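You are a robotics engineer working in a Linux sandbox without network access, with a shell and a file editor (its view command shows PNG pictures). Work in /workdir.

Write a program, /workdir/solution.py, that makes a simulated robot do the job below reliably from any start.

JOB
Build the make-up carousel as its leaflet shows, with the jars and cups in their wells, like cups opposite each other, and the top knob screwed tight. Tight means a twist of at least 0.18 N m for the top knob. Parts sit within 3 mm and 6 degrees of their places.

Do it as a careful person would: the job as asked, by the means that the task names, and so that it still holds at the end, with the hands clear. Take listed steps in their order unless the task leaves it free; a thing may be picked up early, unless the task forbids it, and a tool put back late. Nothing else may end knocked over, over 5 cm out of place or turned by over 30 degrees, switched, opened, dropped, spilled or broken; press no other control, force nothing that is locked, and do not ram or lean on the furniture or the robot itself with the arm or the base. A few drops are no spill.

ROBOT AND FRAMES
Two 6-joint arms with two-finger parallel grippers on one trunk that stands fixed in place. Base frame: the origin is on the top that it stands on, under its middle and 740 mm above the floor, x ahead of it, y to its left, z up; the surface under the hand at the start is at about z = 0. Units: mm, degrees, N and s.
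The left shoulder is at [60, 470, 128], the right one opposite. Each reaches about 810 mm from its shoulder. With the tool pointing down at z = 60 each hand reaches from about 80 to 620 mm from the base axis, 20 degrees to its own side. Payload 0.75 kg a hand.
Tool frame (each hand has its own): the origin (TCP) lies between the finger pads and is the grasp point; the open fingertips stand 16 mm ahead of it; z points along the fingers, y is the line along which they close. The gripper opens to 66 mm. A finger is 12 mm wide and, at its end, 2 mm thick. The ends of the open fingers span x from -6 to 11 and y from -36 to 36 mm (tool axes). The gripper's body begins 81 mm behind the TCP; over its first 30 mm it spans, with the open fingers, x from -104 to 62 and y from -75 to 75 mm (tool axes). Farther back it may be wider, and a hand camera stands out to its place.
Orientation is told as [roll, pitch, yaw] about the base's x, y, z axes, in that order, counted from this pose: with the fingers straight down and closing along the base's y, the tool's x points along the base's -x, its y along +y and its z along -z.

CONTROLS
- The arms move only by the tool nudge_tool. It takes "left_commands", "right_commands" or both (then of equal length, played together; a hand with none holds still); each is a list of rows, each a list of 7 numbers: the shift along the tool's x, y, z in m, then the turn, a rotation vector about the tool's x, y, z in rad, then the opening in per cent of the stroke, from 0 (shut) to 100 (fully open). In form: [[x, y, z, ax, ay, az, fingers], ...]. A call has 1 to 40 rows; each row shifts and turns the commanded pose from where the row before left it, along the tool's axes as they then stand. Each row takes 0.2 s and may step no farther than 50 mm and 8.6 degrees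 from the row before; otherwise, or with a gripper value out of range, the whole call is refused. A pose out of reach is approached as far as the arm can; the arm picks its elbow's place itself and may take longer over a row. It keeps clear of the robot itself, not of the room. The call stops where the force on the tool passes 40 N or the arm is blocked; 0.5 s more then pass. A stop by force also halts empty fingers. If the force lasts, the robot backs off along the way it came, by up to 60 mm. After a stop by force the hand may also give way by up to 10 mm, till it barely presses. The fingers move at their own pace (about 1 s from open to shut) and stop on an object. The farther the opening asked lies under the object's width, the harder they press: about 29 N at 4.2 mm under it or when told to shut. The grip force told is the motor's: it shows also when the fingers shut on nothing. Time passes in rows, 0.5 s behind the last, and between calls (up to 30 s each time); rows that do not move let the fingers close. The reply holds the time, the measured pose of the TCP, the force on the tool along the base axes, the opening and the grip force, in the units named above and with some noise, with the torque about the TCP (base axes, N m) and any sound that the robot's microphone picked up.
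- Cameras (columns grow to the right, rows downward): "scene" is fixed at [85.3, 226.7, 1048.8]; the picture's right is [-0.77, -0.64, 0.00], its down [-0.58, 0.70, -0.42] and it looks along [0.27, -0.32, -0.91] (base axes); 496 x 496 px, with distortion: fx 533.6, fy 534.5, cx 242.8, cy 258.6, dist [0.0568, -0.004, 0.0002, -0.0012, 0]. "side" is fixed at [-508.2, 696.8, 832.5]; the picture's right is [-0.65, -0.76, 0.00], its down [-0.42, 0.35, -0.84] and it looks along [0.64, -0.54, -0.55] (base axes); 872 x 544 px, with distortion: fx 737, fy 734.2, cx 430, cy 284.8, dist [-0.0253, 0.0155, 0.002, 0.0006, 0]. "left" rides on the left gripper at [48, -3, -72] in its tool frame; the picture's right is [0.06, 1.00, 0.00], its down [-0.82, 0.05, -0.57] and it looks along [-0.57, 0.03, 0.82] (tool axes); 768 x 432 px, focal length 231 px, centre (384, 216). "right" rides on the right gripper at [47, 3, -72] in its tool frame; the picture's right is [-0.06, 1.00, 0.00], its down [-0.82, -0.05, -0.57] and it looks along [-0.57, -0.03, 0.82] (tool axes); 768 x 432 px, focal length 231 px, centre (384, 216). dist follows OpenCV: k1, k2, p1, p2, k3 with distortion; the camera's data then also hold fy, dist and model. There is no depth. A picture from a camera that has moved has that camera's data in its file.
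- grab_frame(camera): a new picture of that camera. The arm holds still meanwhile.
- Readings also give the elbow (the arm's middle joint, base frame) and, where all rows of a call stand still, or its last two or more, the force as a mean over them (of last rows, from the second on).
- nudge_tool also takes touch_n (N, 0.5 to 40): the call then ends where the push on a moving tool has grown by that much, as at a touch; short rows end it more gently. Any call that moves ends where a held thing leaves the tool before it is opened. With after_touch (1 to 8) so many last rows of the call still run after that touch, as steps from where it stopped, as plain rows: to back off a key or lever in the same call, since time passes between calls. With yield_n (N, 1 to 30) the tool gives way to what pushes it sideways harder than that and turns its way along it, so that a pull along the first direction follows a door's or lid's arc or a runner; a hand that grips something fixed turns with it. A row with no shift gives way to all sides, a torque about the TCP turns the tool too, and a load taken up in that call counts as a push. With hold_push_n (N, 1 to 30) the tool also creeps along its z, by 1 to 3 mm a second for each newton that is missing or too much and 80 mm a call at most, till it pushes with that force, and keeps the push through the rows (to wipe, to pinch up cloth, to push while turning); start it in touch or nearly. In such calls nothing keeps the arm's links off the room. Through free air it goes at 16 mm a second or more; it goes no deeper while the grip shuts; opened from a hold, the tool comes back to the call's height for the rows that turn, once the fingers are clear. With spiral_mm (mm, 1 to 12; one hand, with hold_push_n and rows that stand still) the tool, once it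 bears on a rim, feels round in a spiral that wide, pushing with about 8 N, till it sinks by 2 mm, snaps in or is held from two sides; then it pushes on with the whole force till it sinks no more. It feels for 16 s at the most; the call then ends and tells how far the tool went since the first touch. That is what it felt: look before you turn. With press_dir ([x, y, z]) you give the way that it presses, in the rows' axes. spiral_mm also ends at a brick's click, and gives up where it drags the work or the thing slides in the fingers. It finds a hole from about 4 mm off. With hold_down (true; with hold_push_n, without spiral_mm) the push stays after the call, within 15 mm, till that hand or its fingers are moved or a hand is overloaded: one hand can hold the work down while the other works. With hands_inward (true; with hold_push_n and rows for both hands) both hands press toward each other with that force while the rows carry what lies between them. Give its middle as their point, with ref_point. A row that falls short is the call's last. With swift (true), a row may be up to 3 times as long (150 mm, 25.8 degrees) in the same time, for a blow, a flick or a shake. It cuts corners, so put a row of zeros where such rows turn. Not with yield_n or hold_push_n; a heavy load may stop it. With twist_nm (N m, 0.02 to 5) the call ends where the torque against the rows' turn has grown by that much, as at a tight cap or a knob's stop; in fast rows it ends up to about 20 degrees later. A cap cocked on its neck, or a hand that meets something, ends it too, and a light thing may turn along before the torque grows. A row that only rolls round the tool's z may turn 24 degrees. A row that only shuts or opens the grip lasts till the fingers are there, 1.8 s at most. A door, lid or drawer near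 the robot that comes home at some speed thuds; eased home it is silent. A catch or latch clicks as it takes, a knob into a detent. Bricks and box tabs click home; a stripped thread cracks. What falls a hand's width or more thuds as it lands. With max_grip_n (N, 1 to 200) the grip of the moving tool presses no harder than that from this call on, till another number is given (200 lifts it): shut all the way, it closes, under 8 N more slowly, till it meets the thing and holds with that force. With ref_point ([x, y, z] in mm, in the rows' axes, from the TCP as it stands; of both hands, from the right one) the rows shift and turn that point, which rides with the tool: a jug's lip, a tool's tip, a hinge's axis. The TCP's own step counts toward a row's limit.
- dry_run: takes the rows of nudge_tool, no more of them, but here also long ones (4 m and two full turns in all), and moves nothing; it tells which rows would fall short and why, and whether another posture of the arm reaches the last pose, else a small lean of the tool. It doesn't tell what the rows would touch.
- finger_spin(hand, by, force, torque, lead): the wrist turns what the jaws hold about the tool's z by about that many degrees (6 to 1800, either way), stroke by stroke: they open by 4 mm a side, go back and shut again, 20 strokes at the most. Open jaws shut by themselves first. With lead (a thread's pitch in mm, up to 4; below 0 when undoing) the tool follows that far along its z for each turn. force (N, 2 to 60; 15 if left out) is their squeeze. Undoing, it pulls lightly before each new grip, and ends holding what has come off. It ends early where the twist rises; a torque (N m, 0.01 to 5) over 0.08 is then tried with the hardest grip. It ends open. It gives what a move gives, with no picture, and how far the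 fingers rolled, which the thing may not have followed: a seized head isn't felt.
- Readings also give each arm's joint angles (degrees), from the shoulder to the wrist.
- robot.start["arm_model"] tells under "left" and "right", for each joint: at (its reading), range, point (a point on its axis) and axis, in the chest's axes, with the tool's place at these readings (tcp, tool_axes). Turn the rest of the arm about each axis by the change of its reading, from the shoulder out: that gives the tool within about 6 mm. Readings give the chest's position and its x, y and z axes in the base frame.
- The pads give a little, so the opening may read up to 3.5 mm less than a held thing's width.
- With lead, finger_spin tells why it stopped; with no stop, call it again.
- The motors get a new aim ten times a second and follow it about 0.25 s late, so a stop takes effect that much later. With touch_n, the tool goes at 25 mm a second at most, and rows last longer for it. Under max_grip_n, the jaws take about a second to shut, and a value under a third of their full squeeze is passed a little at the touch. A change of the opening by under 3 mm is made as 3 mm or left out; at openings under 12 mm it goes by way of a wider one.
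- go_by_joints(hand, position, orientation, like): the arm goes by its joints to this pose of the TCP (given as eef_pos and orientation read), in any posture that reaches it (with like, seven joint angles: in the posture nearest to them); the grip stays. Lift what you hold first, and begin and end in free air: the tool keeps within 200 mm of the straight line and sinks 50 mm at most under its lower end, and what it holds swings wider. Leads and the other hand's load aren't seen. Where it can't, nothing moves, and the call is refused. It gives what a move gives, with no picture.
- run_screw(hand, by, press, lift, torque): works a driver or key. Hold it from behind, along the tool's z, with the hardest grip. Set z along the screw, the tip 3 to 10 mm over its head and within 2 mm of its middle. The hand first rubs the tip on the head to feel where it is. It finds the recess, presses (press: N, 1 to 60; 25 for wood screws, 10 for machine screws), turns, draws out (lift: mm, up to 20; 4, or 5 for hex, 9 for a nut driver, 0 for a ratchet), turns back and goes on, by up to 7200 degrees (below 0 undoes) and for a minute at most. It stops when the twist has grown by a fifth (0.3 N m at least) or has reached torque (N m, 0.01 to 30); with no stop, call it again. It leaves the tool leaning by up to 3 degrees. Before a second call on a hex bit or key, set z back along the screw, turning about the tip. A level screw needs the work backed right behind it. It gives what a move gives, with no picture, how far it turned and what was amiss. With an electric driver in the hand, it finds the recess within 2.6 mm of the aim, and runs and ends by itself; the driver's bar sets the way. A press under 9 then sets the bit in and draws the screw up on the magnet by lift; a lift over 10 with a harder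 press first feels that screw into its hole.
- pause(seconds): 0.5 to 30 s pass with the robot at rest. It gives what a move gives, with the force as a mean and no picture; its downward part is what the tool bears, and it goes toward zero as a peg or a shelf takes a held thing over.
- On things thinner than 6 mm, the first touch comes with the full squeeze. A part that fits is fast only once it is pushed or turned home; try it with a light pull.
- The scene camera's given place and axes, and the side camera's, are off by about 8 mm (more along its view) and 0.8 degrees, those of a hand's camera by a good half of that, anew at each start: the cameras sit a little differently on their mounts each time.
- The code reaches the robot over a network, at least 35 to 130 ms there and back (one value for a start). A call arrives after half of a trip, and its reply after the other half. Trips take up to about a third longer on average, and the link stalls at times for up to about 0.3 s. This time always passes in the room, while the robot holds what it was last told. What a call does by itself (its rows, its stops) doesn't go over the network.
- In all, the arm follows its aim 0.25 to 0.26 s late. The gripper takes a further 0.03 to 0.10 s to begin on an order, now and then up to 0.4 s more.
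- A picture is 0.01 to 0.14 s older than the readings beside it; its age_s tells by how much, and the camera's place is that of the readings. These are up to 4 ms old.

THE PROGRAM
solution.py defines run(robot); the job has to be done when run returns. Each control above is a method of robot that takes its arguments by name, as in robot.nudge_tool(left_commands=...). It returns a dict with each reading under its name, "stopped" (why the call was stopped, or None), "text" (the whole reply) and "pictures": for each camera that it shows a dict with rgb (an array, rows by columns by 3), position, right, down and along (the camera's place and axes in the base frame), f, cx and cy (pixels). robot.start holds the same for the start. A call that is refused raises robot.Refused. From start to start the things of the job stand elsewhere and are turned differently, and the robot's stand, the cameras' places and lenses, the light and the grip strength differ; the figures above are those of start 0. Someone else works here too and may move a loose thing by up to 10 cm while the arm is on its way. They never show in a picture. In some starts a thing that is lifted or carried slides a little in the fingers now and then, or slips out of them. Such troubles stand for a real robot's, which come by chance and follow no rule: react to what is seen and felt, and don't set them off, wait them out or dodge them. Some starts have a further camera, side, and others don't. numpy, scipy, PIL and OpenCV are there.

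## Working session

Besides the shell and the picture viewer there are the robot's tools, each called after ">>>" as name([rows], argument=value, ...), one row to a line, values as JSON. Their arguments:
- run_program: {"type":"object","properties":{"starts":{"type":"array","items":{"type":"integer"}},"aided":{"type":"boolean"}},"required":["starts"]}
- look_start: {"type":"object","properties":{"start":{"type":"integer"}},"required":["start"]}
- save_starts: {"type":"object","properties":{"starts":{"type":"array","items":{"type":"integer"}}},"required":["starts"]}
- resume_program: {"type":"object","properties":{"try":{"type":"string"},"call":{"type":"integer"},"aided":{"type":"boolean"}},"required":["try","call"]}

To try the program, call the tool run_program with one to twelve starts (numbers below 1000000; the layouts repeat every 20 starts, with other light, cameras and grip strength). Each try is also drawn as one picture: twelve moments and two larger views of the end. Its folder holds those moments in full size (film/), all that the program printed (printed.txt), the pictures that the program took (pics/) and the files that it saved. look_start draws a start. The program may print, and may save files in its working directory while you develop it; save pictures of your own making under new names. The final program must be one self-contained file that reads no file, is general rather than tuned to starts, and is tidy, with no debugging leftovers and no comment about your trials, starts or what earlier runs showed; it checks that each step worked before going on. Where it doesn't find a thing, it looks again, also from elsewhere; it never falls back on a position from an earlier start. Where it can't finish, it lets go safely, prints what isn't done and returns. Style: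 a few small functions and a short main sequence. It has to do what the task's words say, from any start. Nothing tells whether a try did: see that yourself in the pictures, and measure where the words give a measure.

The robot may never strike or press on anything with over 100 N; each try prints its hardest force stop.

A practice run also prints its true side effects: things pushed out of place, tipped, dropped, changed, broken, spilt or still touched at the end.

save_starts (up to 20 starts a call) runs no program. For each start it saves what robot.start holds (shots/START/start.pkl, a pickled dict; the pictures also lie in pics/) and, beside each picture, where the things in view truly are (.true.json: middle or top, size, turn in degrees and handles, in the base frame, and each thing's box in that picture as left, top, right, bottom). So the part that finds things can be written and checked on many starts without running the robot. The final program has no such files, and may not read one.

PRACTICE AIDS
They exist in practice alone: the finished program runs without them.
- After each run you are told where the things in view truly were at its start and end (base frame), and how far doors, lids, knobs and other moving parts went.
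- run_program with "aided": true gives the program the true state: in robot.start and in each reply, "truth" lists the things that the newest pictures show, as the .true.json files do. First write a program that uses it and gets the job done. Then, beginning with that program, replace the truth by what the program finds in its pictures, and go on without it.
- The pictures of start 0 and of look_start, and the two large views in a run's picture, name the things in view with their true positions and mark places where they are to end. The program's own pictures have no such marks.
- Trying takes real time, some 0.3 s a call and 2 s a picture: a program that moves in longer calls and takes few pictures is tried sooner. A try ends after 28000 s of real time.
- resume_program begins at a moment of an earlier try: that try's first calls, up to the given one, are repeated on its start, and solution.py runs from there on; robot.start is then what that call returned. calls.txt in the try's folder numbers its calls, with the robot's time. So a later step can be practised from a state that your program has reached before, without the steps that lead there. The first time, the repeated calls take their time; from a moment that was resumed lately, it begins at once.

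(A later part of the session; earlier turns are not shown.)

```bash
cd /workdir/dev; cat src/c_view.py src/c_wparts.py src/d_cal.py
```

```text
# ---------------------------------------------------------------- pictures and outlines

TINT = 2    # marks those points of an outline where the part's tint ends, whatever the brightness does
# A finger's hull: tool x, distance out from its pad, tool z.
FINGER = np.array([(9, 0, 16), (-2, 0, 16), (9, 3, 16), (18, 12, -32), (26, 10, -50), (27, 50, -50), (-14, 0, -90), (-14, 50, -90)])


def camera_pose(picture):
    return frame(picture['position'], axes=[picture[axis] for axis in ('right', 'down', 'along')])


class View:
    """A picture of a hand's camera, with that camera's true pose."""

    def __init__(self, arm, picture):
        self.arm, self.q, self.width, self.held = arm, arm.q, arm.width, arm.part
        self.rgb = picture['rgb'].astype(np.float32)
        self.focal, self.middle = picture['f'], np.array([picture['cx'], picture['cy']]) - .5
        self.place()

    def place(self):
        self.pose, tool = self.arm.camera(self.q), self.arm.true_pose(self.q)
        self.free = np.pad(np.ones(np.array(self.rgb.shape[:2]) - 8, np.uint8), 4)
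        for side in (1, -1):
            self.cover(carried(tool, (FINGER + [0, self.width / 2, 0]) * [1, side, 1]))

    def cover(self, points):
        """Leaves out the part of the picture that these points span."""
        hull = cv2.convexHull(self.project(points).astype(np.int32))
        cv2.fillConvexPoly(self.free, hull, 0)
        cv2.polylines(self.free, [hull], True, 0, 8)

    def project(self, points):
        local = carried(inv(self.pose), points)
        return np.clip(local[..., :2] / np.maximum(local[..., 2:], 1) * self.focal + self.middle, -9e3, 9e3)

    def sample(self, pixels, image=None, method=cv2.INTER_CUBIC):
        grid = pixels.reshape(len(pixels), -1, 2).astype(np.float32)
        values = cv2.remap(self.rgb if image is None else image, grid, None, method)
        return values.reshape(*pixels.shape[:-1], -1)

    def shows(self, pixels):
        return self.sample(pixels, self.free, cv2.INTER_NEAREST)[..., 0] > 0

    def edges(self, part, pose, reach):
        """For each point of the part's outline: how it moves with the pose, how far off an edge is, and how strong."""
        outline = part.outline(carried(inv(pose), self.pose[:3, 3]))
        if part is not self.held and tilt(pose) < 20:
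            outline = outline[outline[:, 2] >= part.sunk]
        points = carried(pose, outline[:, :3])
        pixels = self.project(points)
        along = self.project(carried(pose, outline[:, :3] + .2 * outline[:, 3:6])) - pixels
        along /= norm(along, axis=1, keepdims=True) + 1e-9
        across = along[:, ::-1] * [-1, 1]
        steps = np.arange(-reach - 1, reach + 1.1, .5)
        line = pixels[:, None] + steps[:, None] * across[:, None]
        colours = sum(self.sample(line + k * along[:, None]) for k in (-1, 0, 1)) / 3
        kind, tinted = outline[:, 6:7], outline[:, 6] == TINT
        outward = np.sign(((pixels - self.project(Thing(part, pose).middle())) * across).sum(1, keepdims=True))
        colours[tinted] = 60 * norm(self.tint(colours[tinted]) - part.tint, axis=2, keepdims=True).clip(.13, .3)
        kind = np.where(tinted[:, None], outward, kind)
        change, steps = colours[:, 2:] - colours[:, :-2], steps[2:-2]
        slope = np.where(abs(kind) == 1, np.maximum(change.mean(2) * kind, 0), np.sqrt((change ** 2).mean(2)))
        before, here, after = slope[:, :-2], slope[:, 1:-1], slope[:, 2:]
        peaks = here * (here >= before) * (here > after) * np.exp(-.5 * (steps / reach) ** 2)
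        best = np.arange(len(outline)), peaks.argmax(1)
        shift = steps[best[1]] + .25 * (before - after)[best] / np.minimum((before - 2 * here + after)[best], -1e-6)
        strength = here[best] * (peaks[best] > 0) / (colours.mean((1, 2)) + 30)
        local = carried(inv(self.pose), points)
        depth = np.maximum(local[:, 2:], 1)
        pull = np.c_[across, -(across * local[:, :2] / depth).sum(1)] * self.focal / depth @ self.pose[:3, :3].T
        jacobian = np.c_[pull, np.radians(np.cross(points - pose[:3, 3], pull))]
        return jacobian, shift, np.where(self.shows(pixels) | tinted & (part is self.held), strength, np.nan)

    def shows_reversed(self, thing):
        """Whether the thing's ends are the other way round than thought; an opening is darker than its rim."""
        height, *radii = thing.part.mouth
        eye = carried(inv(thing.pose), self.pose[:3, 3])
        end = thing.part.height * (eye[2] > thing.part.height / 2)
        inside, rim = np.log(self.sample(self.project(carried(thing.pose, [arc(r, end, 0)[:, :3] for r in radii]))).clip(0) + 5)
        return abs(eye[2] - end) > .4 * norm(eye[:2]) and (np.median(rim - inside) > .17) != (end == height)

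    def tint(self, colours):
        """Log red and log blue over green."""
        shade = np.log(colours.clip(0) + 5)
        return shade[..., ::2] - shade[..., 1:2] - self.arm.white

    def tints(self, points):
        pixels = self.project(points)
        return self.tint(self.sample(pixels)[self.shows(pixels)])


class Fit:
    """Moves a part's outline, by about the spread at most, onto the edges in the views.
    seen is the share of it that is in view, support the share of that which lies on edges,
    and evidence weighs the points that do against those that do not."""

    def __init__(self, views, part, guess, spread, reaches=(8, 5, 3, 2, 1.5), start=np.zeros(6)):
        self.view, self.part, self.pose = views[0], part, nudged(guess, start)
        prior = np.diag(1 / np.array(spread, float) ** 2)
        for reach in reaches:
            jacobian, shift, strength = map(np.concatenate, zip(*(view.edges(part, self.pose, reach) for view in views)))
            step, strayed, clear = np.zeros(6), gap(self.pose, guess), strength > .03
            for scale in np.maximum([reach, reach / 2, reach / 4, reach / 5], .35):
                weight = clear / (1 + ((shift - jacobian @ step) / scale) ** 2) / max(1, reach / 2) ** 2
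                self.information = jacobian.T @ (jacobian * weight[:, None])
                step = np.linalg.solve(self.information + prior, jacobian.T @ (weight * shift) - prior @ strayed)
            self.pose = nudged(self.pose, step)
        seen = np.isfinite(strength)
        self.seen, self.support = seen.mean(), (clear & (abs(shift - jacobian @ step) < .8)).sum() / max(seen.sum(), 1)
        self.evidence = (self.support - .5) * seen.sum()


def likeliest(fits, guess):
    return max(fits, key=lambda fit: fit.support - .01 * norm(gap(fit.pose, guess)[:3]))


def best_fit(views, part, guess, spread, ways=(3 * X, 3 * Y)):
    """The best of the fits that start at the guess and to both sides of it."""
    starts = [np.zeros(6), *ways, *np.negative(ways)]
    return likeliest([Fit(views, part, guess, spread, (6, 4, 3, 2, 1.5), start) for start in starts], guess)


# ---------------------------------------------------------------- the parts (origin: middle of the underside)

WHITE, GREY, BROWN, BRASS = (0, 0), (0, .06), (.27, -.24), (.15, -.35)
PINK, TEAL, PURPLE = (.35, .12), (-.53, .03), (.23, .44)
LEANS = (0, -12, 12, -24, 24)
PAD = np.array([3, 0, 9])       # the point between the fingertips that meets a part's axis
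CORNER = np.array([9, 0, 16])   # the fingertips' corner on the camera's side


def arc(radius, height, sign, centre=(0, 0), count=40, middle=0, half=np.pi):
    """Outline rows: point, tangent and contrast (1: brighter outside, -1: brighter inside, 0: either)."""
    angle = middle + half * ((np.arange(count) + .5) / count * 2 - 1)
    cos, sin, one = np.cos(angle), np.sin(angle), np.ones(count)
    return np.c_[centre[0] + radius * cos, centre[1] + radius * sin, height * one, -sin, cos, 0 * one, sign * one]


def segment(first, last, count, kind=0):
    first, last = np.array(first, float), np.array(last, float)
    share = (np.arange(count)[:, None] + .5) / count
    return np.c_[first + share * (last - first), np.tile((last - first) / norm(last - first), (count, 1)), np.full(count, kind)]


class Part:
    """A round part. It is taken across its width, at the height grip, with the fingers at one of the leans."""
    spins = turns = range(0, 360, 20)       # the turns that make no difference to the hand, and to the part's seat

    def __init__(self, name, count, tint, radius, height, grip, bands=(), circles=(), leans=LEANS, squeeze=200, weight=.2,
                 sunk=0, underside=None, mouth=None):
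        self.name, self.count, self.tint, self.underside = name, count, tint, underside or tint
        self.radius, self.height, self.width, self.grip = radius, height, 2 * radius, grip
        self.bands, self.circles = bands, list(circles)     # heights of the edges round its side; edges on its top
        self.sunk = sunk                                    # how much of it a well or a slot hides
        self.mouth = mouth                                  # of an opening in one end: height, a radius in it and one on its rim
        self.leans, self.squeeze, self.weight = leans, squeeze, weight

    def grasps(self, leans):
        """Poses of the tool in the part's frame."""
        heights = [self.grip + min(abs(lean), 24) / 12 if abs(lean) <= 90 else self.height - self.grip for lean in leans]
        return [pointing((0, 0, height), 0, lean) @ frame(-PAD) for height, lean in zip(heights, leans)]

    def span(self, grasp):
        return self.width

    def outline(self, eye):
        """The edges that show from the eye, a point in the part's own frame."""
        toward = np.arctan2(eye[1], eye[0])
        half = np.arccos(min(1, self.radius / norm(eye[:2])))
        low, high = self.bands[0], self.bands[-1]
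        edges = self.circles * int(eye[2] > self.height)
        for height in self.bands:
            if height == high < eye[2] or height == low > eye[2]:
                edges.append(arc(self.radius, height, 0, count=48))
            elif half > .5:
                edges.append(arc(self.radius, height, 0, count=16, middle=toward, half=half))
        if half > .5:
            for x, y in arc(self.radius, 0, 0, count=2, middle=toward, half=2 * half)[:, :2]:
                edges.append(segment((x, y, low), (x, y, high), int((high - low) / 3)))
        return np.vstack(edges or [arc(self.radius, high, 0)])

    def surface(self):
        return np.vstack([arc(self.radius, z, 0, count=16)[:, :3] for z in np.linspace(0, self.height, 4)])

    def patch(self, pose):
        """Points that show its colour from any side, and that tint."""
        height, tint = (self.height - 3, self.tint) if tilt(pose) < 135 else (3, self.underside)
        return carried(pose, arc(.65 * self.radius, height, 0, count=12)[:, :3]), tint

    def resting(self, turn, yaw=0):
        """Its pose when it is tipped by that turn and rests on the origin."""
        pose = spin(yaw) @ frame(turn=turn) @ frame((0, 0, -self.height / 2))
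        return raised(pose, -carried(pose, self.surface())[:, 2].min())

    def stances(self, fallen):
        """Poses in which it may rest on the origin: upright; if fallen, also askew, on its side or upside down."""
        askew = [self.resting((0, 18, 0), yaw) for yaw in range(0, 360, 90)]
        lying = [self.resting((0, 90, 0), yaw) for yaw in range(0, 360, 15) if self.height > self.radius]
        return [np.eye(4)] + (askew + lying + [self.resting((0, 180, 0))] * (self.height > 20)) * fallen


class Disc(Part):
    """A wide, white part with a stem in its middle, by which it is taken."""

    def __init__(self, name, radius, height, stem, grip, circles, weight):
        super().__init__(name, 1, WHITE, radius, height, grip, circles=circles, leans=[0], weight=weight)
        self.width = 2 * stem
        if len(circles) > 1:
            self.turns = range(0, 360, 90)

    def outline(self, eye):
        sides = arc(self.width / 2, 0, 0, count=2, middle=np.arctan2(eye[1], eye[0]))[:, :2]
        post = [segment((x, y, 26), (x, y, 140), 24) for x, y in sides if self.height > 140]
        return np.vstack(self.circles + post)

    def patch(self, pose):
        return carried(pose, arc(.65 * self.radius, 6, 0, count=12)[:, :3]), self.tint

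    def stances(self, fallen):
        tips = [(0, 0, 0)] + [(8, 0, 0), (-8, 0, 0), (0, 8, 0), (0, -8, 0)] * fallen
        return [self.resting(tip, yaw) for tip in tips for yaw in range(0, 90 if len(self.circles) > 1 else 1, 10)]

    def surface(self):
        stem = [arc(self.width / 2, z, 0, count=6)[:, :3] for z in np.linspace(self.height, 20, self.height // 8)]
        return np.vstack(stem + [arc(self.radius, z, 0, count=48)[:, :3] for z in (0, self.circles[0][0, 2])])


class Divider(Part):
    """A plate. It is taken by its faces; lying flat, by its long edges with a corner of the fingertips."""
    spins = turns = (0, 180)

    def __init__(self):
        super().__init__('divider', 4, PINK, 35.7, 40, 31, leans=(-10, 0, 10, 20), sunk=14)
        self.width = 4

    def grasps(self, leans):
        faces = [frame((10, 0, self.grip), (0, lean, 0)) @ pointing((0, 0, 0), yaw) @ frame(-PAD) for yaw in (0, 180) for lean in leans]
        edges = [spin(yaw) @ pointing((x, 0, -1), 0, lean) @ frame(-CORNER)
                 for yaw in (0, 180) for x, lean in ((-16, 35), (-16, 45), (0, 45))]
        return faces + [inv(self.resting((90, 0, 0))) @ grasp for grasp in edges if max(leans) > 90]

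    def span(self, grasp):
        return self.height if abs(grasp[2, 1]) > .7 else self.width

    def outline(self, eye):
        centre, half = np.array([0, 0, self.height / 2]), np.array([self.radius, self.width / 2, self.height / 2])
        near, facing = half * np.where(eye < centre, -1, 1), abs(eye - centre) > half + (6.3, 13, 6)
        edges = []
        for along, count in enumerate((20, 3 if facing[1] else 10, 15)):
            for signs in itertools.product((1, -1), repeat=2):
                faces = (np.insert(signs, along, 0) > 0) & facing
                if faces.any():
                    tip = along == 1 and faces.sum() == 1       # the corners are bevelled
                    ends = [centre + near * np.insert(signs, along, end) * (1, 1, 1 - .05 * tip) for end in (1, -1)]
                    edges.append(segment(*ends, count, TINT * tip))
        return np.vstack(edges or [segment(centre + near, centre - near, 10)])

    def patch(self, pose):
        return carried(pose, segment((-30, 0, 22), (30, 0, 22), 12)[:, :3]), self.tint

    def stances(self, fallen):
        yaws = range(0, 180, 10)
        if not fallen:
            return [raised(spin(yaw), 3) for yaw in yaws]
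        turns = [(0, pitch, 0) for pitch in (-25, 25, 90)] + [(roll, 0, 0) for roll in range(-60, 91, 30)]
        return [self.resting(turn, yaw) for turn in turns for yaw in yaws]

    def surface(self):
        return np.array(list(itertools.product(np.linspace(-1, 1, 9) * self.radius, (-2, 2), (0, 20, 40))))


def tier(name, radius, height, rim, hub, pitch, well, well_top):
    circles = [arc(radius, rim, -1, count=160), arc(radius - 3.2, rim, 1, count=100),
               arc(hub, height, -1, count=36), arc(4.5, height, 1, count=24)]
    for centre in arc(pitch, 0, 0, count=4)[:, :2]:
        circles += [arc(well, well_top, 1, centre, 32), arc(well + 3, well_top, -1, centre, 32)]
    return Disc(name, radius, height, hub, height - 6, circles, radius / 70)


FOOT = Disc('foot', 70, 166, 4, 120, [arc(70, 11.3, -1, count=160)], 6)
LARGE = tier('large tier', 90, 62, 18.1, 13, 56, 17.1, 9.4)
SMALL = tier('small tier', 68, 42, 11.1, 11, 43, 17.4, 10.3)
RING = Part('bearing ring', 1, GREY, 24, 10, 8.5, (0, 10), [arc(5.3, 10, 0, count=16)])
SLEEVE = Part('spacer sleeve', 1, PINK, 12.5, 16, 10, (0, 16), [arc(4.5, 14.5, 0, count=16)])
COLLAR = Part('collar', 1, BRASS, 12, 9, 8.5, (0, 9), [arc(4.5, 8, 0, count=16)])
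KNOB = Part('top knob', 1, BRASS, 15, 24.3, 15, (7, 20.8), [arc(12, 24.3, 0)], leans=[0], mouth=(0, 3.5, 6))
JAR = Part('powder jar', 4, GREY, 16.4, 29, 22, (2, 20, 28.8), squeeze=20, sunk=7, underside=BROWN)
TALL = Part('tall cup', 2, TEAL, 17, 38, 26, (1.5, 38), [arc(15, 38, 0)], squeeze=15, sunk=7, mouth=(38, 12.5, 16))
LOW = Part('low cup', 2, PURPLE, 17, 26, 19, (1.5, 26), [arc(15, 26, 0)], squeeze=15, sunk=7, mouth=(26, 12.5, 16))
DIVIDER = Divider()
PARTS = (LARGE, SMALL, FOOT, DIVIDER, RING, TALL, LOW, JAR, KNOB, SLEEVE, COLLAR)
COUNT = sum(part.count for part in PARTS)


class Thing:
    def __init__(self, part, pose):
        self.part, self.pose = part, pose

    def surface(self):
        return carried(self.pose, self.part.surface())

    def middle(self):
        return carried(self.pose, (0, 0, self.part.height / 2))


def lacks(things, part):
    return sum(thing.part is part for thing in things) < part.count


# ---------------------------------------------------------------- learning the arms' errors

MAT = 8     # height of the mat that the parts lie on


def upright(pose, height):
    return frame((*pose[:2, 3], height), (0, 0, bearing(pose[:, 0])))


def calibrate(arms, sightings):
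    """Fits the arms' errors to sightings (fits) of tiers that stand still on the mat.
    Gives the tiers' poses and the typical miss."""
    things = {fit.part: upright(fit.pose, MAT) for fit in sightings}
    size, unsteadiness = len(ERROR_SPREAD), np.diag([.2] * 3 + [.07] * 3) ** 2
    seen = [inv(fit.view.pose) @ fit.pose @ spin(90 * round(bearing((inv(fit.pose) @ things[fit.part])[:, 0]) / 90))
            for fit in sightings]
    prior = np.r_[np.tile(1 / ERROR_SPREAD ** 2, len(arms)), np.full(3 * len(things), 1e-4)]
    for sweep in range(6):
        normal = np.diag(prior)
        gradient = prior * np.r_[np.ravel([arm.errors for arm in arms]), np.zeros(3 * len(things))]
        for fit, relative in zip(sightings, seen):
            arm, thing = fit.view.arm, len(arms) * size + 3 * list(things).index(fit.part)
            miss, *varied = (gap(arm.camera(fit.view.q, arm.errors + change) @ relative, things[fit.part])
                             for change in .01 * np.eye(size + 1, size, -1))
            jacobian = np.zeros((6, len(prior)))
            jacobian[:, arms.index(arm) * size:][:, :size] = (varied - miss).T / .01
            jacobian[[0, 1, 5], [thing, thing + 1, thing + 2]] = -1
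            weight = fit.information @ inv(np.eye(6) + unsteadiness @ fit.information)
            weight /= 1 + (sweep > 1) * (miss @ weight @ miss) / 16
            normal, gradient = normal + jacobian.T @ weight @ jacobian, gradient + jacobian.T @ weight @ miss
        step = -np.linalg.solve(normal, gradient)
        for arm, change in zip(arms, step[:len(arms) * size].reshape(-1, size)):
            arm.errors = arm.errors + change
        for part, (east, north, turn) in zip(list(things), step[len(arms) * size:].reshape(-1, 3)):
            things[part] = nudged(things[part], np.array([east, north, 0, 0, 0, turn]))
    for fit, relative in zip(sightings, seen):
        fit.view.place()
        fit.pose = fit.view.pose @ relative
    return things, np.percentile([norm((fit.pose - things[fit.part])[:3, 3]) for fit in sightings], 70)
```

```bash
cd /workdir/dev; cat src/e_plan.py src/f_find.py src/g_bench.py
```

```text
# ---------------------------------------------------------------- keeping clear of things

# Boxes round the hand, as x, y and z ranges; the fingers' y counts from their pads.
FINGER_BOXES = np.array([[(-8 + end / 4, 14 - end / 4), (0, np.interp(end, [-50, -20, 0, 16], [25, 17, 9, 2])), (end, start)]
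                         for start, end in itertools.pairwise([16, 10, 4, -2, -9, -17, -27, -45, -81])])
BODY_BOXES = np.array([[(-37, 30), (-77, 77), (-110, -81)], [(25, 63), (-12, 12), (-95, -72)],
                       [(-116, -37), (-23, 23), (-142, -95)], [(-40, 40), (-40, 40), (-225, -110)]], float)
CRUISE = 45     # the small parts that lie about are no higher


def clearance(tool, opening, obstacles):
    """How far the hand keeps from the obstacles' points; the table counts for all but the fingertips."""
    fingers = FINGER_BOXES + np.array([0, opening / 2, 0])[:, None]
    boxes = np.concatenate([fingers, fingers * [[1], [-1], [1]], BODY_BOXES])
    middle, half = boxes.mean(2), abs(np.diff(boxes)[..., 0]) / 2
    lowest = (carried(tool, middle)[:, 2] - half @ abs(tool[2, :3]))[middle[:, 2] < 0]
    local = carried(inv(tool), obstacles)
    local = local[(abs(local - [-25, 0, -105]) < [120, 107, 150]).all(1)]
    distance = (abs(local[:, None] - middle) - half).max(2)
    return min(distance.min(initial=30), lowest.min() - MAT + 4)


def headroom(arm, tool, obstacles):
    """How far the hand and what it holds keep from the obstacles and from the table."""
    room = min(tool[2, 3] - 16 - CRUISE, clearance(tool, arm.width if arm.part else 66, obstacles))
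    if arm.part:
        pose = tool @ arm.held
        x, y, z = carried(inv(pose), obstacles).T
        distance = np.max([np.hypot(x, y) - arm.part.radius, -z, z - arm.part.height], 0)
        room = min(room, distance.min(), carried(pose, arm.part.surface())[:, 2].min() - CRUISE)
    return room


def safe_height(arm, q, obstacles):
    """The height to which the tool has to rise from this posture to travel freely."""
    pose, rooms = arm.true_pose(q), []
    while not rooms or rooms[-1] < 20 and pose[2, 3] + 10 * len(rooms) < 330:
        q = arm.nearest(raised(pose, 10 * len(rooms)), q)
        rooms.append(headroom(arm, arm.true_pose(q), obstacles))
    return pose[2, 3] + 10 * np.argmax(np.array(rooms) > max(rooms) - 4)


def travel(arm, goal, obstacles):
    """Takes the tool to the goal: up, over whatever is in the way, and down."""
    postures = [arm.q] + arm.line(raised(goal, 10), 28)
    poses = [arm.true_pose(q) for q in postures]
    heights = maximum_filter1d([safe_height(arm, q, obstacles) for q in postures], 3)
    heights = np.minimum(np.maximum.accumulate(heights), np.maximum.accumulate(heights[::-1])[::-1])
    lifts = heights - [pose[2, 3] for pose in poses]
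    way = [(0, lift) for lift in np.arange(25, lifts[0], 25)] + list(enumerate(lifts))
    arm.follow([arm.nearest(raised(poses[i], lift), postures[i]) for i, lift in way], dwell=0)
    arm.arrive(goal)


def ease(arm, tools, opening, obstacles):
    """A score for working the tool through these poses; 0 is ideal."""
    if tilt(tools[0] @ DOWN) > 62 or abs(tools[0][2, 1]) > .72:
        return -np.inf
    postures, room = [None], 12
    for tool in tools:
        room = min(room, clearance(tool, opening, obstacles))
        postures.append(arm.solve(tool, postures[-1]) if room > 1 else None)
        if postures[-1] is None:
            return -np.inf
    q = np.array(postures[1:])
    forearm = np.linspace(*arm.chain(q[0])[2][[2, 4]], 8)
    if distance_matrix(forearm, obstacles).min() < 60:
        return -np.inf
    strain = np.maximum(0, [q[:, 4].max() - 108, 30 - q[:, 4].min(), (48 - q[:, 2].min()) * .7, (q[:, 2].max() - 140) * 4,
                            abs(q[:, 3]).max() - 40, abs(q[:, 5]).max() - 150])
    failures = sum(norm(step[:3]) < 50 and norm(step[3:]) < 20 for step in (gap(tools[0], pose) for pose in arm.shunned))
    return 40 / 12 - 40 / room - strain.sum() / 2 - abs(q[0, 5]) / 200 - 30 * abs(tools[0][2, 1]) - 8 * failures


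def best(options):
    """Of options that begin with their score, the best; None if none is possible."""
    return max((option for option in options if option and option[0] > -np.inf), key=lambda option: option[0], default=None)


def block(low, high, step=12):
    """Points on the top and the sides of a box."""
    axes = [np.linspace(a, b, int((b - a) / step) + 2) for a, b in zip(low, high)]
    points = np.array(list(itertools.product(*axes)))
    return points[np.isclose(points, low)[:, :2].any(1) | np.isclose(points, high).any(1)]


# ---------------------------------------------------------------- finding the parts

CELL = 3
MAT_SIZE = np.array([279, 837])
SURE = .6       # the share of an outline that has to lie on edges
TABLE = np.stack(np.meshgrid(np.arange(0., 570, CELL), np.arange(-600., 600, CELL), indexing='ij'), -1)


def plan_view(views, height):
    """The table as from straight above, at this height: in each cell the median log colour that the views show."""
    points, layers = np.dstack([TABLE, height + 0 * TABLE[..., 0]]), []
    for view in views:
        pixels, rays = view.project(points), view.pose[:3, 3] - points
        shown = view.shows(pixels) & (rays[..., 2] > .55 * norm(rays, axis=2))
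        shade = np.log(view.sample(pixels, method=cv2.INTER_LINEAR) + 5) - np.insert(view.arm.white, 1, 0)
        layers.append(np.where(shown[..., None], shade, np.nan).astype(np.float32))
    with warnings.catch_warnings(action='ignore'):
        return np.nanmedian(layers, 0)


def edge_field(plan):
    """The plan's edges as complex numbers of twice their angle, near 1 in size where an edge is clear."""
    down, across = np.gradient(plan, axis=(0, 1))
    field = np.nan_to_num(((across - 1j * down) ** 2).mean(2))
    return field / (abs(field) + .002)


def from_above(part, stance):
    """The points and directions of the part's outline, as from high above."""
    outline = part.outline(carried(inv(stance), (1, 0, 900)))
    outline = np.c_[carried(stance, outline[:, :3]), outline[:, 3:6] @ stance[:3, :3].T]
    return outline[abs(outline[:, 5]) < .7]


def matches(field, outline, least):
    """The places on the table where the outline fits the edges, each after its score."""
    cells = np.round(outline[:, :2] / CELL).astype(int)
    size = abs(cells).max()
    kernel = np.zeros((2 * size + 1, 2 * size + 1), complex)
    np.add.at(kernel, tuple((size - cells).T), np.exp(-2j * np.arctan2(outline[:, 4], outline[:, 3])))
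    score = fftconvolve(field, kernel / len(cells), 'same').real
    return [(score[i, j], TABLE[i, j]) for i, j in np.argwhere((score == maximum_filter(score, 7)) & (score > least))]


def sight_tier(view, part):
    """Searches one picture, whose camera need not be known well, for a tier. Gives its fit or None."""
    field, fits = edge_field(cv2.GaussianBlur(plan_view([view], 20), (5, 5), 1.2)), []
    rim = np.vstack([arc(part.radius * size, 0, 0, count=90) for size in (.96, 1, 1.04)])
    for _, place in sorted(matches(field, rim, .25), key=lambda match: -match[0])[:3]:
        spread = [15, 15, 15, 3, 3, 8]
        rough = [Fit([view], part, frame((*place, MAT), (0, 0, turn)), spread, (8, 6, 4, 3)) for turn in range(0, 90, 15)]
        fits.append(Fit([view], part, max(rough, key=lambda fit: fit.support).pose, spread, (4, 3, 2, 1.5)))
    return max((fit for fit in fits if fit.support > .6 and fit.seen > .6), key=lambda fit: fit.support, default=None)


def find_mat(views):
    """The mat's corners with the lowest and the highest x and y."""
    plan = plan_view(views, MAT)
    bluish = np.nan_to_num(np.sign(plan[..., 2] - plan[..., 0] + .1))
    share = uniform_filter(bluish, MAT_SIZE // CELL, mode='constant')
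    middle = TABLE[np.unravel_index(share.argmax(), share.shape)]
    return middle - MAT_SIZE / 2, middle + MAT_SIZE / 2


def floor_at(mat, places):
    return MAT * ((places > mat[0]) & (places < mat[1])).all(-1)


def views_of(points, views):
    """Those views of one arm that show the points best."""
    views = sorted((view for view in views if view.shows(view.project(points)).mean() > .8),
                   key=lambda view: norm(view.pose[:3, 3] - points[0]))
    return [view for view in views if view.arm is views[0].arm][:4]


def examine(views, part, guess):
    """Fits the part near the guess. Gives the fit, or None if it is not there."""
    patch, tint = part.patch(guess)
    views = views_of(patch, views)
    if not views or norm(np.median(np.vstack([view.tints(patch) for view in views]), 0) - tint) > .22:
        return None
    spread = [4, 4, 4] + ([1, 1, 5] if tilt(guess) % 180 < 1 and not isinstance(part, Disc) else [8, 8, 8])
    if Fit(views, part, guess, spread, (5, 3, 1.5)).support < SURE / 2:
        return None
    fit = best_fit(views, part, guess, spread)
    for _ in range(2 * int(3 < tilt(fit.pose) < 177)):
        fit = best_fit(views, part, fit.pose, spread, (6 * ROLL, 6 * PITCH))
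    singles = [Fit([view], part, fit.pose, [1] * 6, (2, 1.5)) for view in views]
    fit.support, fit.evidence = np.mean([single.support for single in singles]), sum(single.evidence for single in singles)
    return fit if fit.support > SURE else None


def guesses(plan_at, mat, part, fallen):
    """Poses in which the part's outline and tint suit the plans, the best first. If fallen, it may lie on other things."""
    @functools.cache
    def field_at(height):
        plan = plan_at(height)
        tints = plan[..., ::2] - plan[..., 1:2]
        return edge_field(plan) * maximum_filter(np.minimum(*(norm(tints - tint, axis=2) for tint in (part.tint, part.underside))) < .25, 5)

    poses = []
    for stance, lift in itertools.product(part.stances(fallen), range(0, 165 if fallen else 1, 12)):
        outline = from_above(part, stance)
        field = field_at(lift + 6 * round(np.median(outline[:, 2]) / 6))
        poses += [(score, frame((*place, floor_at(mat, place) + lift)) @ stance) for score, place in matches(field, outline, .25)]
    return [pose for _, pose in sorted(poses, key=lambda entry: -entry[0])]


def locate(views, mat, fixtures, found):
    """Adds to the things found those parts that they lack: first the ones that stand on the table, then the fallen ones."""
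    found, barred = list(found), KDTree(fixtures[:, :2])
    plan_at = functools.cache(lambda height: plan_view(views, floor_at(mat, TABLE) + height))

    def possible(pose):
        """Whether the place is vacant, and something is there to rest on."""
        point = Thing(part, pose).middle()
        near = [thing for thing in found if norm((thing.middle() - point)[:2]) < thing.part.radius + part.radius]
        pile = max([MAT] + [thing.middle()[2] + thing.part.height / 2 for thing in near])
        discs = [thing for thing in near if isinstance(thing.part, Disc)]
        return (point[2] - part.height / 2 < pile + 30 and barred.query(point[:2])[0] > 10 and
                all(norm(thing.middle() - point) > 20 for thing in near if thing not in discs) and
                all(norm((disc.pose - pose)[:3, 3]) > (9 if fallen else disc.part.radius) for disc in discs))

    for fallen, part in itertools.product((False, True), PARTS):
        poses = filter(possible, guesses(plan_at, mat, part, fallen) if lacks(found, part) else [])
        fits = [examine(views, part, pose) for pose in itertools.islice(poses, 900 if fallen else 300)]
        for fit in sorted(filter(None, fits), key=lambda fit: -fit.evidence):
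            if lacks(found, part) and possible(fit.pose) and fit.evidence > 40 * fallen:
                floor = part.stances(False)[0][2, 3]
                floor += MAT * (fit.pose[2, 3] - floor > MAT / 2)
                found.append(Thing(part, fit.pose if fallen or tilt(fit.pose) > 3 else upright(fit.pose, floor)))
    return found


# ---------------------------------------------------------------- the bench

SIDES = {'left': 1, 'right': -1}
HIGH = 215      # at this height the fingers pass over the whole carousel
ROBOT = np.vstack([arc(55 if z < 60 else 35, z, 0, (min(0, 130 - z) / 3, 0), 24) for z in range(10, 500, 20)] +
                  [arc(110 if z < 20 else 90, z, 0, (60, y), 48) for z in range(10, 170, 16) for y in (470, -470)])[:, :3]


def fixtures(mat):
    """Points to keep off: the robot's own feet, the leaflet behind the mat and the box to its left."""
    (_, right), (back, left) = mat
    leaflet = [(back + 2 + z / 2, y, z) for z in range(0, 290, 15) for y in np.arange(right + 130, left - 130, 15)]
    return np.vstack([ROBOT, leaflet, block((200, left + 22, 0), (550, left + 200, 90))])


class Bench:
    """The arms, and what they know of the table: its mat and fixtures, the loose parts and those built in."""

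    def __init__(self, robot):
        self.arms = [Arm(robot, side) for side in SIDES]
        self.mat, self.fixtures, self.loose, self.built = None, ROBOT, [], []
        self.site = None        # where the foot is to stand
        self.failures = 0       # of the present step

    @property
    def base(self):
        """The uppermost disc of the build."""
        return [thing for thing in self.built if isinstance(thing.part, Disc)][-1]

    def obstacles(self, but=None):
        return np.vstack([self.fixtures] + [thing.surface() for thing in self.loose + self.built if thing is not but])

    def shift(self, pose, things):
        """Notes that the base, and these things with it, have gone to this pose."""
        change = pose @ inv(self.base.pose)
        for thing in things:
            thing.pose = change @ thing.pose

    def upper(self):
        """The base and what stands on it."""
        return self.built[self.built.index(self.base):]

    def fit_base(self, views, guess):
        """Fits the base near the guess, leaving out what its load hides."""
        base, *load = self.upper()
        for view, thing in itertools.product(views, load):
            view.cover(carried(guess @ inv(base.pose), thing.surface()))
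        fit = best_fit(views, base.part, guess, [4, 4, .6, .3, .3, 5], (5 * X, 5 * Y, 8 * YAW))
        for view in views:
            view.place()
        return fit

    def accept(self, fit):
        """Takes the build's place from a fit of its base; tells whether the fit is good enough for that."""
        if good := fit.support > .38 and fit.seen > .15:
            self.shift(upright(fit.pose, self.base.pose[2, 3]), self.built)
        return good

    def sight_base(self, view):
        return self.accept(self.fit_base([view], self.base.pose))

    def seek_base(self, views):
        """Measures the build's place anew when it may have been pushed or turned."""
        part, pose, fits = self.base.part, self.base.pose, []
        field = edge_field(plan_view(views, pose[2, 3] + 12))
        places = [pose[:2, 3]] + [place for _, place in matches(field, arc(part.radius, 0, 0, count=90), .25)]
        for place, turn in itertools.product(places, range(-32, 33, 16)):
            guess = nudged(pose, np.r_[place - pose[:2, 3], 0, 0, 0, turn])
            if norm(place - pose[:2, 3]) < 120 and (near := views_of(part.patch(guess)[0], views)):
                fits.append(self.fit_base(near, guess))
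        if fits := [fit for fit in fits if fit.support > SURE]:
            self.accept(max(fits, key=lambda fit: fit.support))

    def park(self, arm):
        home = pointing((310, 380 * SIDES[arm.side], HIGH + 20), 0)
        if norm(gap(home, arm.pose)) > 25:
            travel(arm, home, self.obstacles())

    def reach(self, arm, tool):
        """Takes the tool to this pose, with the other arm out of the way."""
        self.park(self.arms[arm is self.arms[0]])
        travel(arm, tool, self.obstacles())

    def spots(self, part, room, but=None):
        """Places where the part stands level with this much room round its middle, and how much they have."""
        low, high = self.mat
        places = TABLE[::3, ::3].reshape(-1, 2)
        places = places[(places > [120, low[1]]).all(1) & (places < high).all(1)]
        space = KDTree(self.obstacles(but)[:, :2]).query(places)[0]
        level = abs(np.maximum(low - places, places - high).max(1)) > part.radius + 8
        places, space = places[level & (space > room)], space[level & (space > room)]
        return np.c_[places, floor_at(self.mat, places)], space


def tour(bench, arm, tools):
    """Pictures from these poses, high over the table."""
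    arm.opening = 66
    bench.reach(arm, tools[0])
    views = [arm.look()]
    for tool in tools[1:]:
        arm.move(tool)
        views.append(arm.look())
    return views


def lookouts(arm, yaw):
    places = (175, 310), (150, 110), (135, -10), (280, 110), (410, 110), (410, 340), (280, 340)
    return [pointing((x, y * SIDES[arm.side], HIGH), yaw) for x, y in places]


def all_round(arm, point):
    """Tool poses, all unlike, from which the camera sees the point."""
    tools = []
    for yaw, lean, roll, height in ((-135, 0, 10, 0), (-80, 20, -15, 0), (-25, -10, 15, 30), (25, 25, -15, 0),
                                    (80, 0, 15, 30), (135, 12, -10, 0)):
        tool = pointing((0, 0, HIGH + height), bearing(point - arm.pivots[0]) + yaw, lean) @ frame(turn=(roll, 0, 0))
        camera = tool @ arm.mount
        ray = camera[:3, :3] @ [0, -.45, 1]
        tool[:2, 3] = (point - camera[:3, 3] - ray * (point[2] - camera[2, 3]) / ray[2])[:2]
        tools.append(tool)
    return tools


def tiers_in(views):
    return [fit for view in views for part in (LARGE, SMALL) if (fit := sight_tier(view, part))]


def learn(bench, views):
    """Learns from the tiers how arms and cameras really sit, then where the mat, the leaflet and the box are."""
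    sightings = tiers_in(views)
    for arm in bench.arms:
        seen = [fit.pose[:3, 3] for fit in sightings if fit.view.arm is arm]
        if not seen:
            raise Trouble(f'the {arm.side} camera finds no tier')
        around = tour(bench, arm, all_round(arm, min(seen, key=lambda place: norm(place - arm.pivots[0]))))
        sightings += tiers_in(around)
        views += around
    tiers, _ = calibrate(bench.arms, sightings)
    for view in views:
        view.place()
    fits = [best_fit([view], part, pose, [8, 8, 2, .7, .7, 2], (6 * X, 6 * Y, 12 * Y)) for view in views for part, pose in tiers.items()]
    sightings = [fit for fit in fits if fit.support > .6 and fit.seen > .45]
    if any(sum(fit.view.arm is arm for fit in sightings) < 4 for arm in bench.arms) or calibrate(bench.arms, sightings)[1] > 1.5:
        raise Trouble('the pictures of the tiers do not agree')
    for arm in bench.arms:
        arm.white += np.median(np.vstack([fit.view.tints(fit.part.patch(fit.pose)[0])
                                          for fit in sightings if fit.view.arm is arm]), 0)
    for view in views:
        view.place()
    bench.mat = find_mat(views)
    bench.fixtures = fixtures(bench.mat)


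def survey(bench, yaws):
    """Finds where all parts are; while some are missing, it looks again with the cameras turned."""
    found = bench.built
    for yaw in yaws:
        views = [view for arm in bench.arms for view in tour(bench, arm, lookouts(arm, yaw))]
        if bench.mat is None:
            learn(bench, views)
        if bench.built:
            bench.seek_base(views)
        found = locate(views, bench.mat, bench.fixtures, found)
        bench.loose = found[len(bench.built):]
        if len(found) == COUNT:
            break
```

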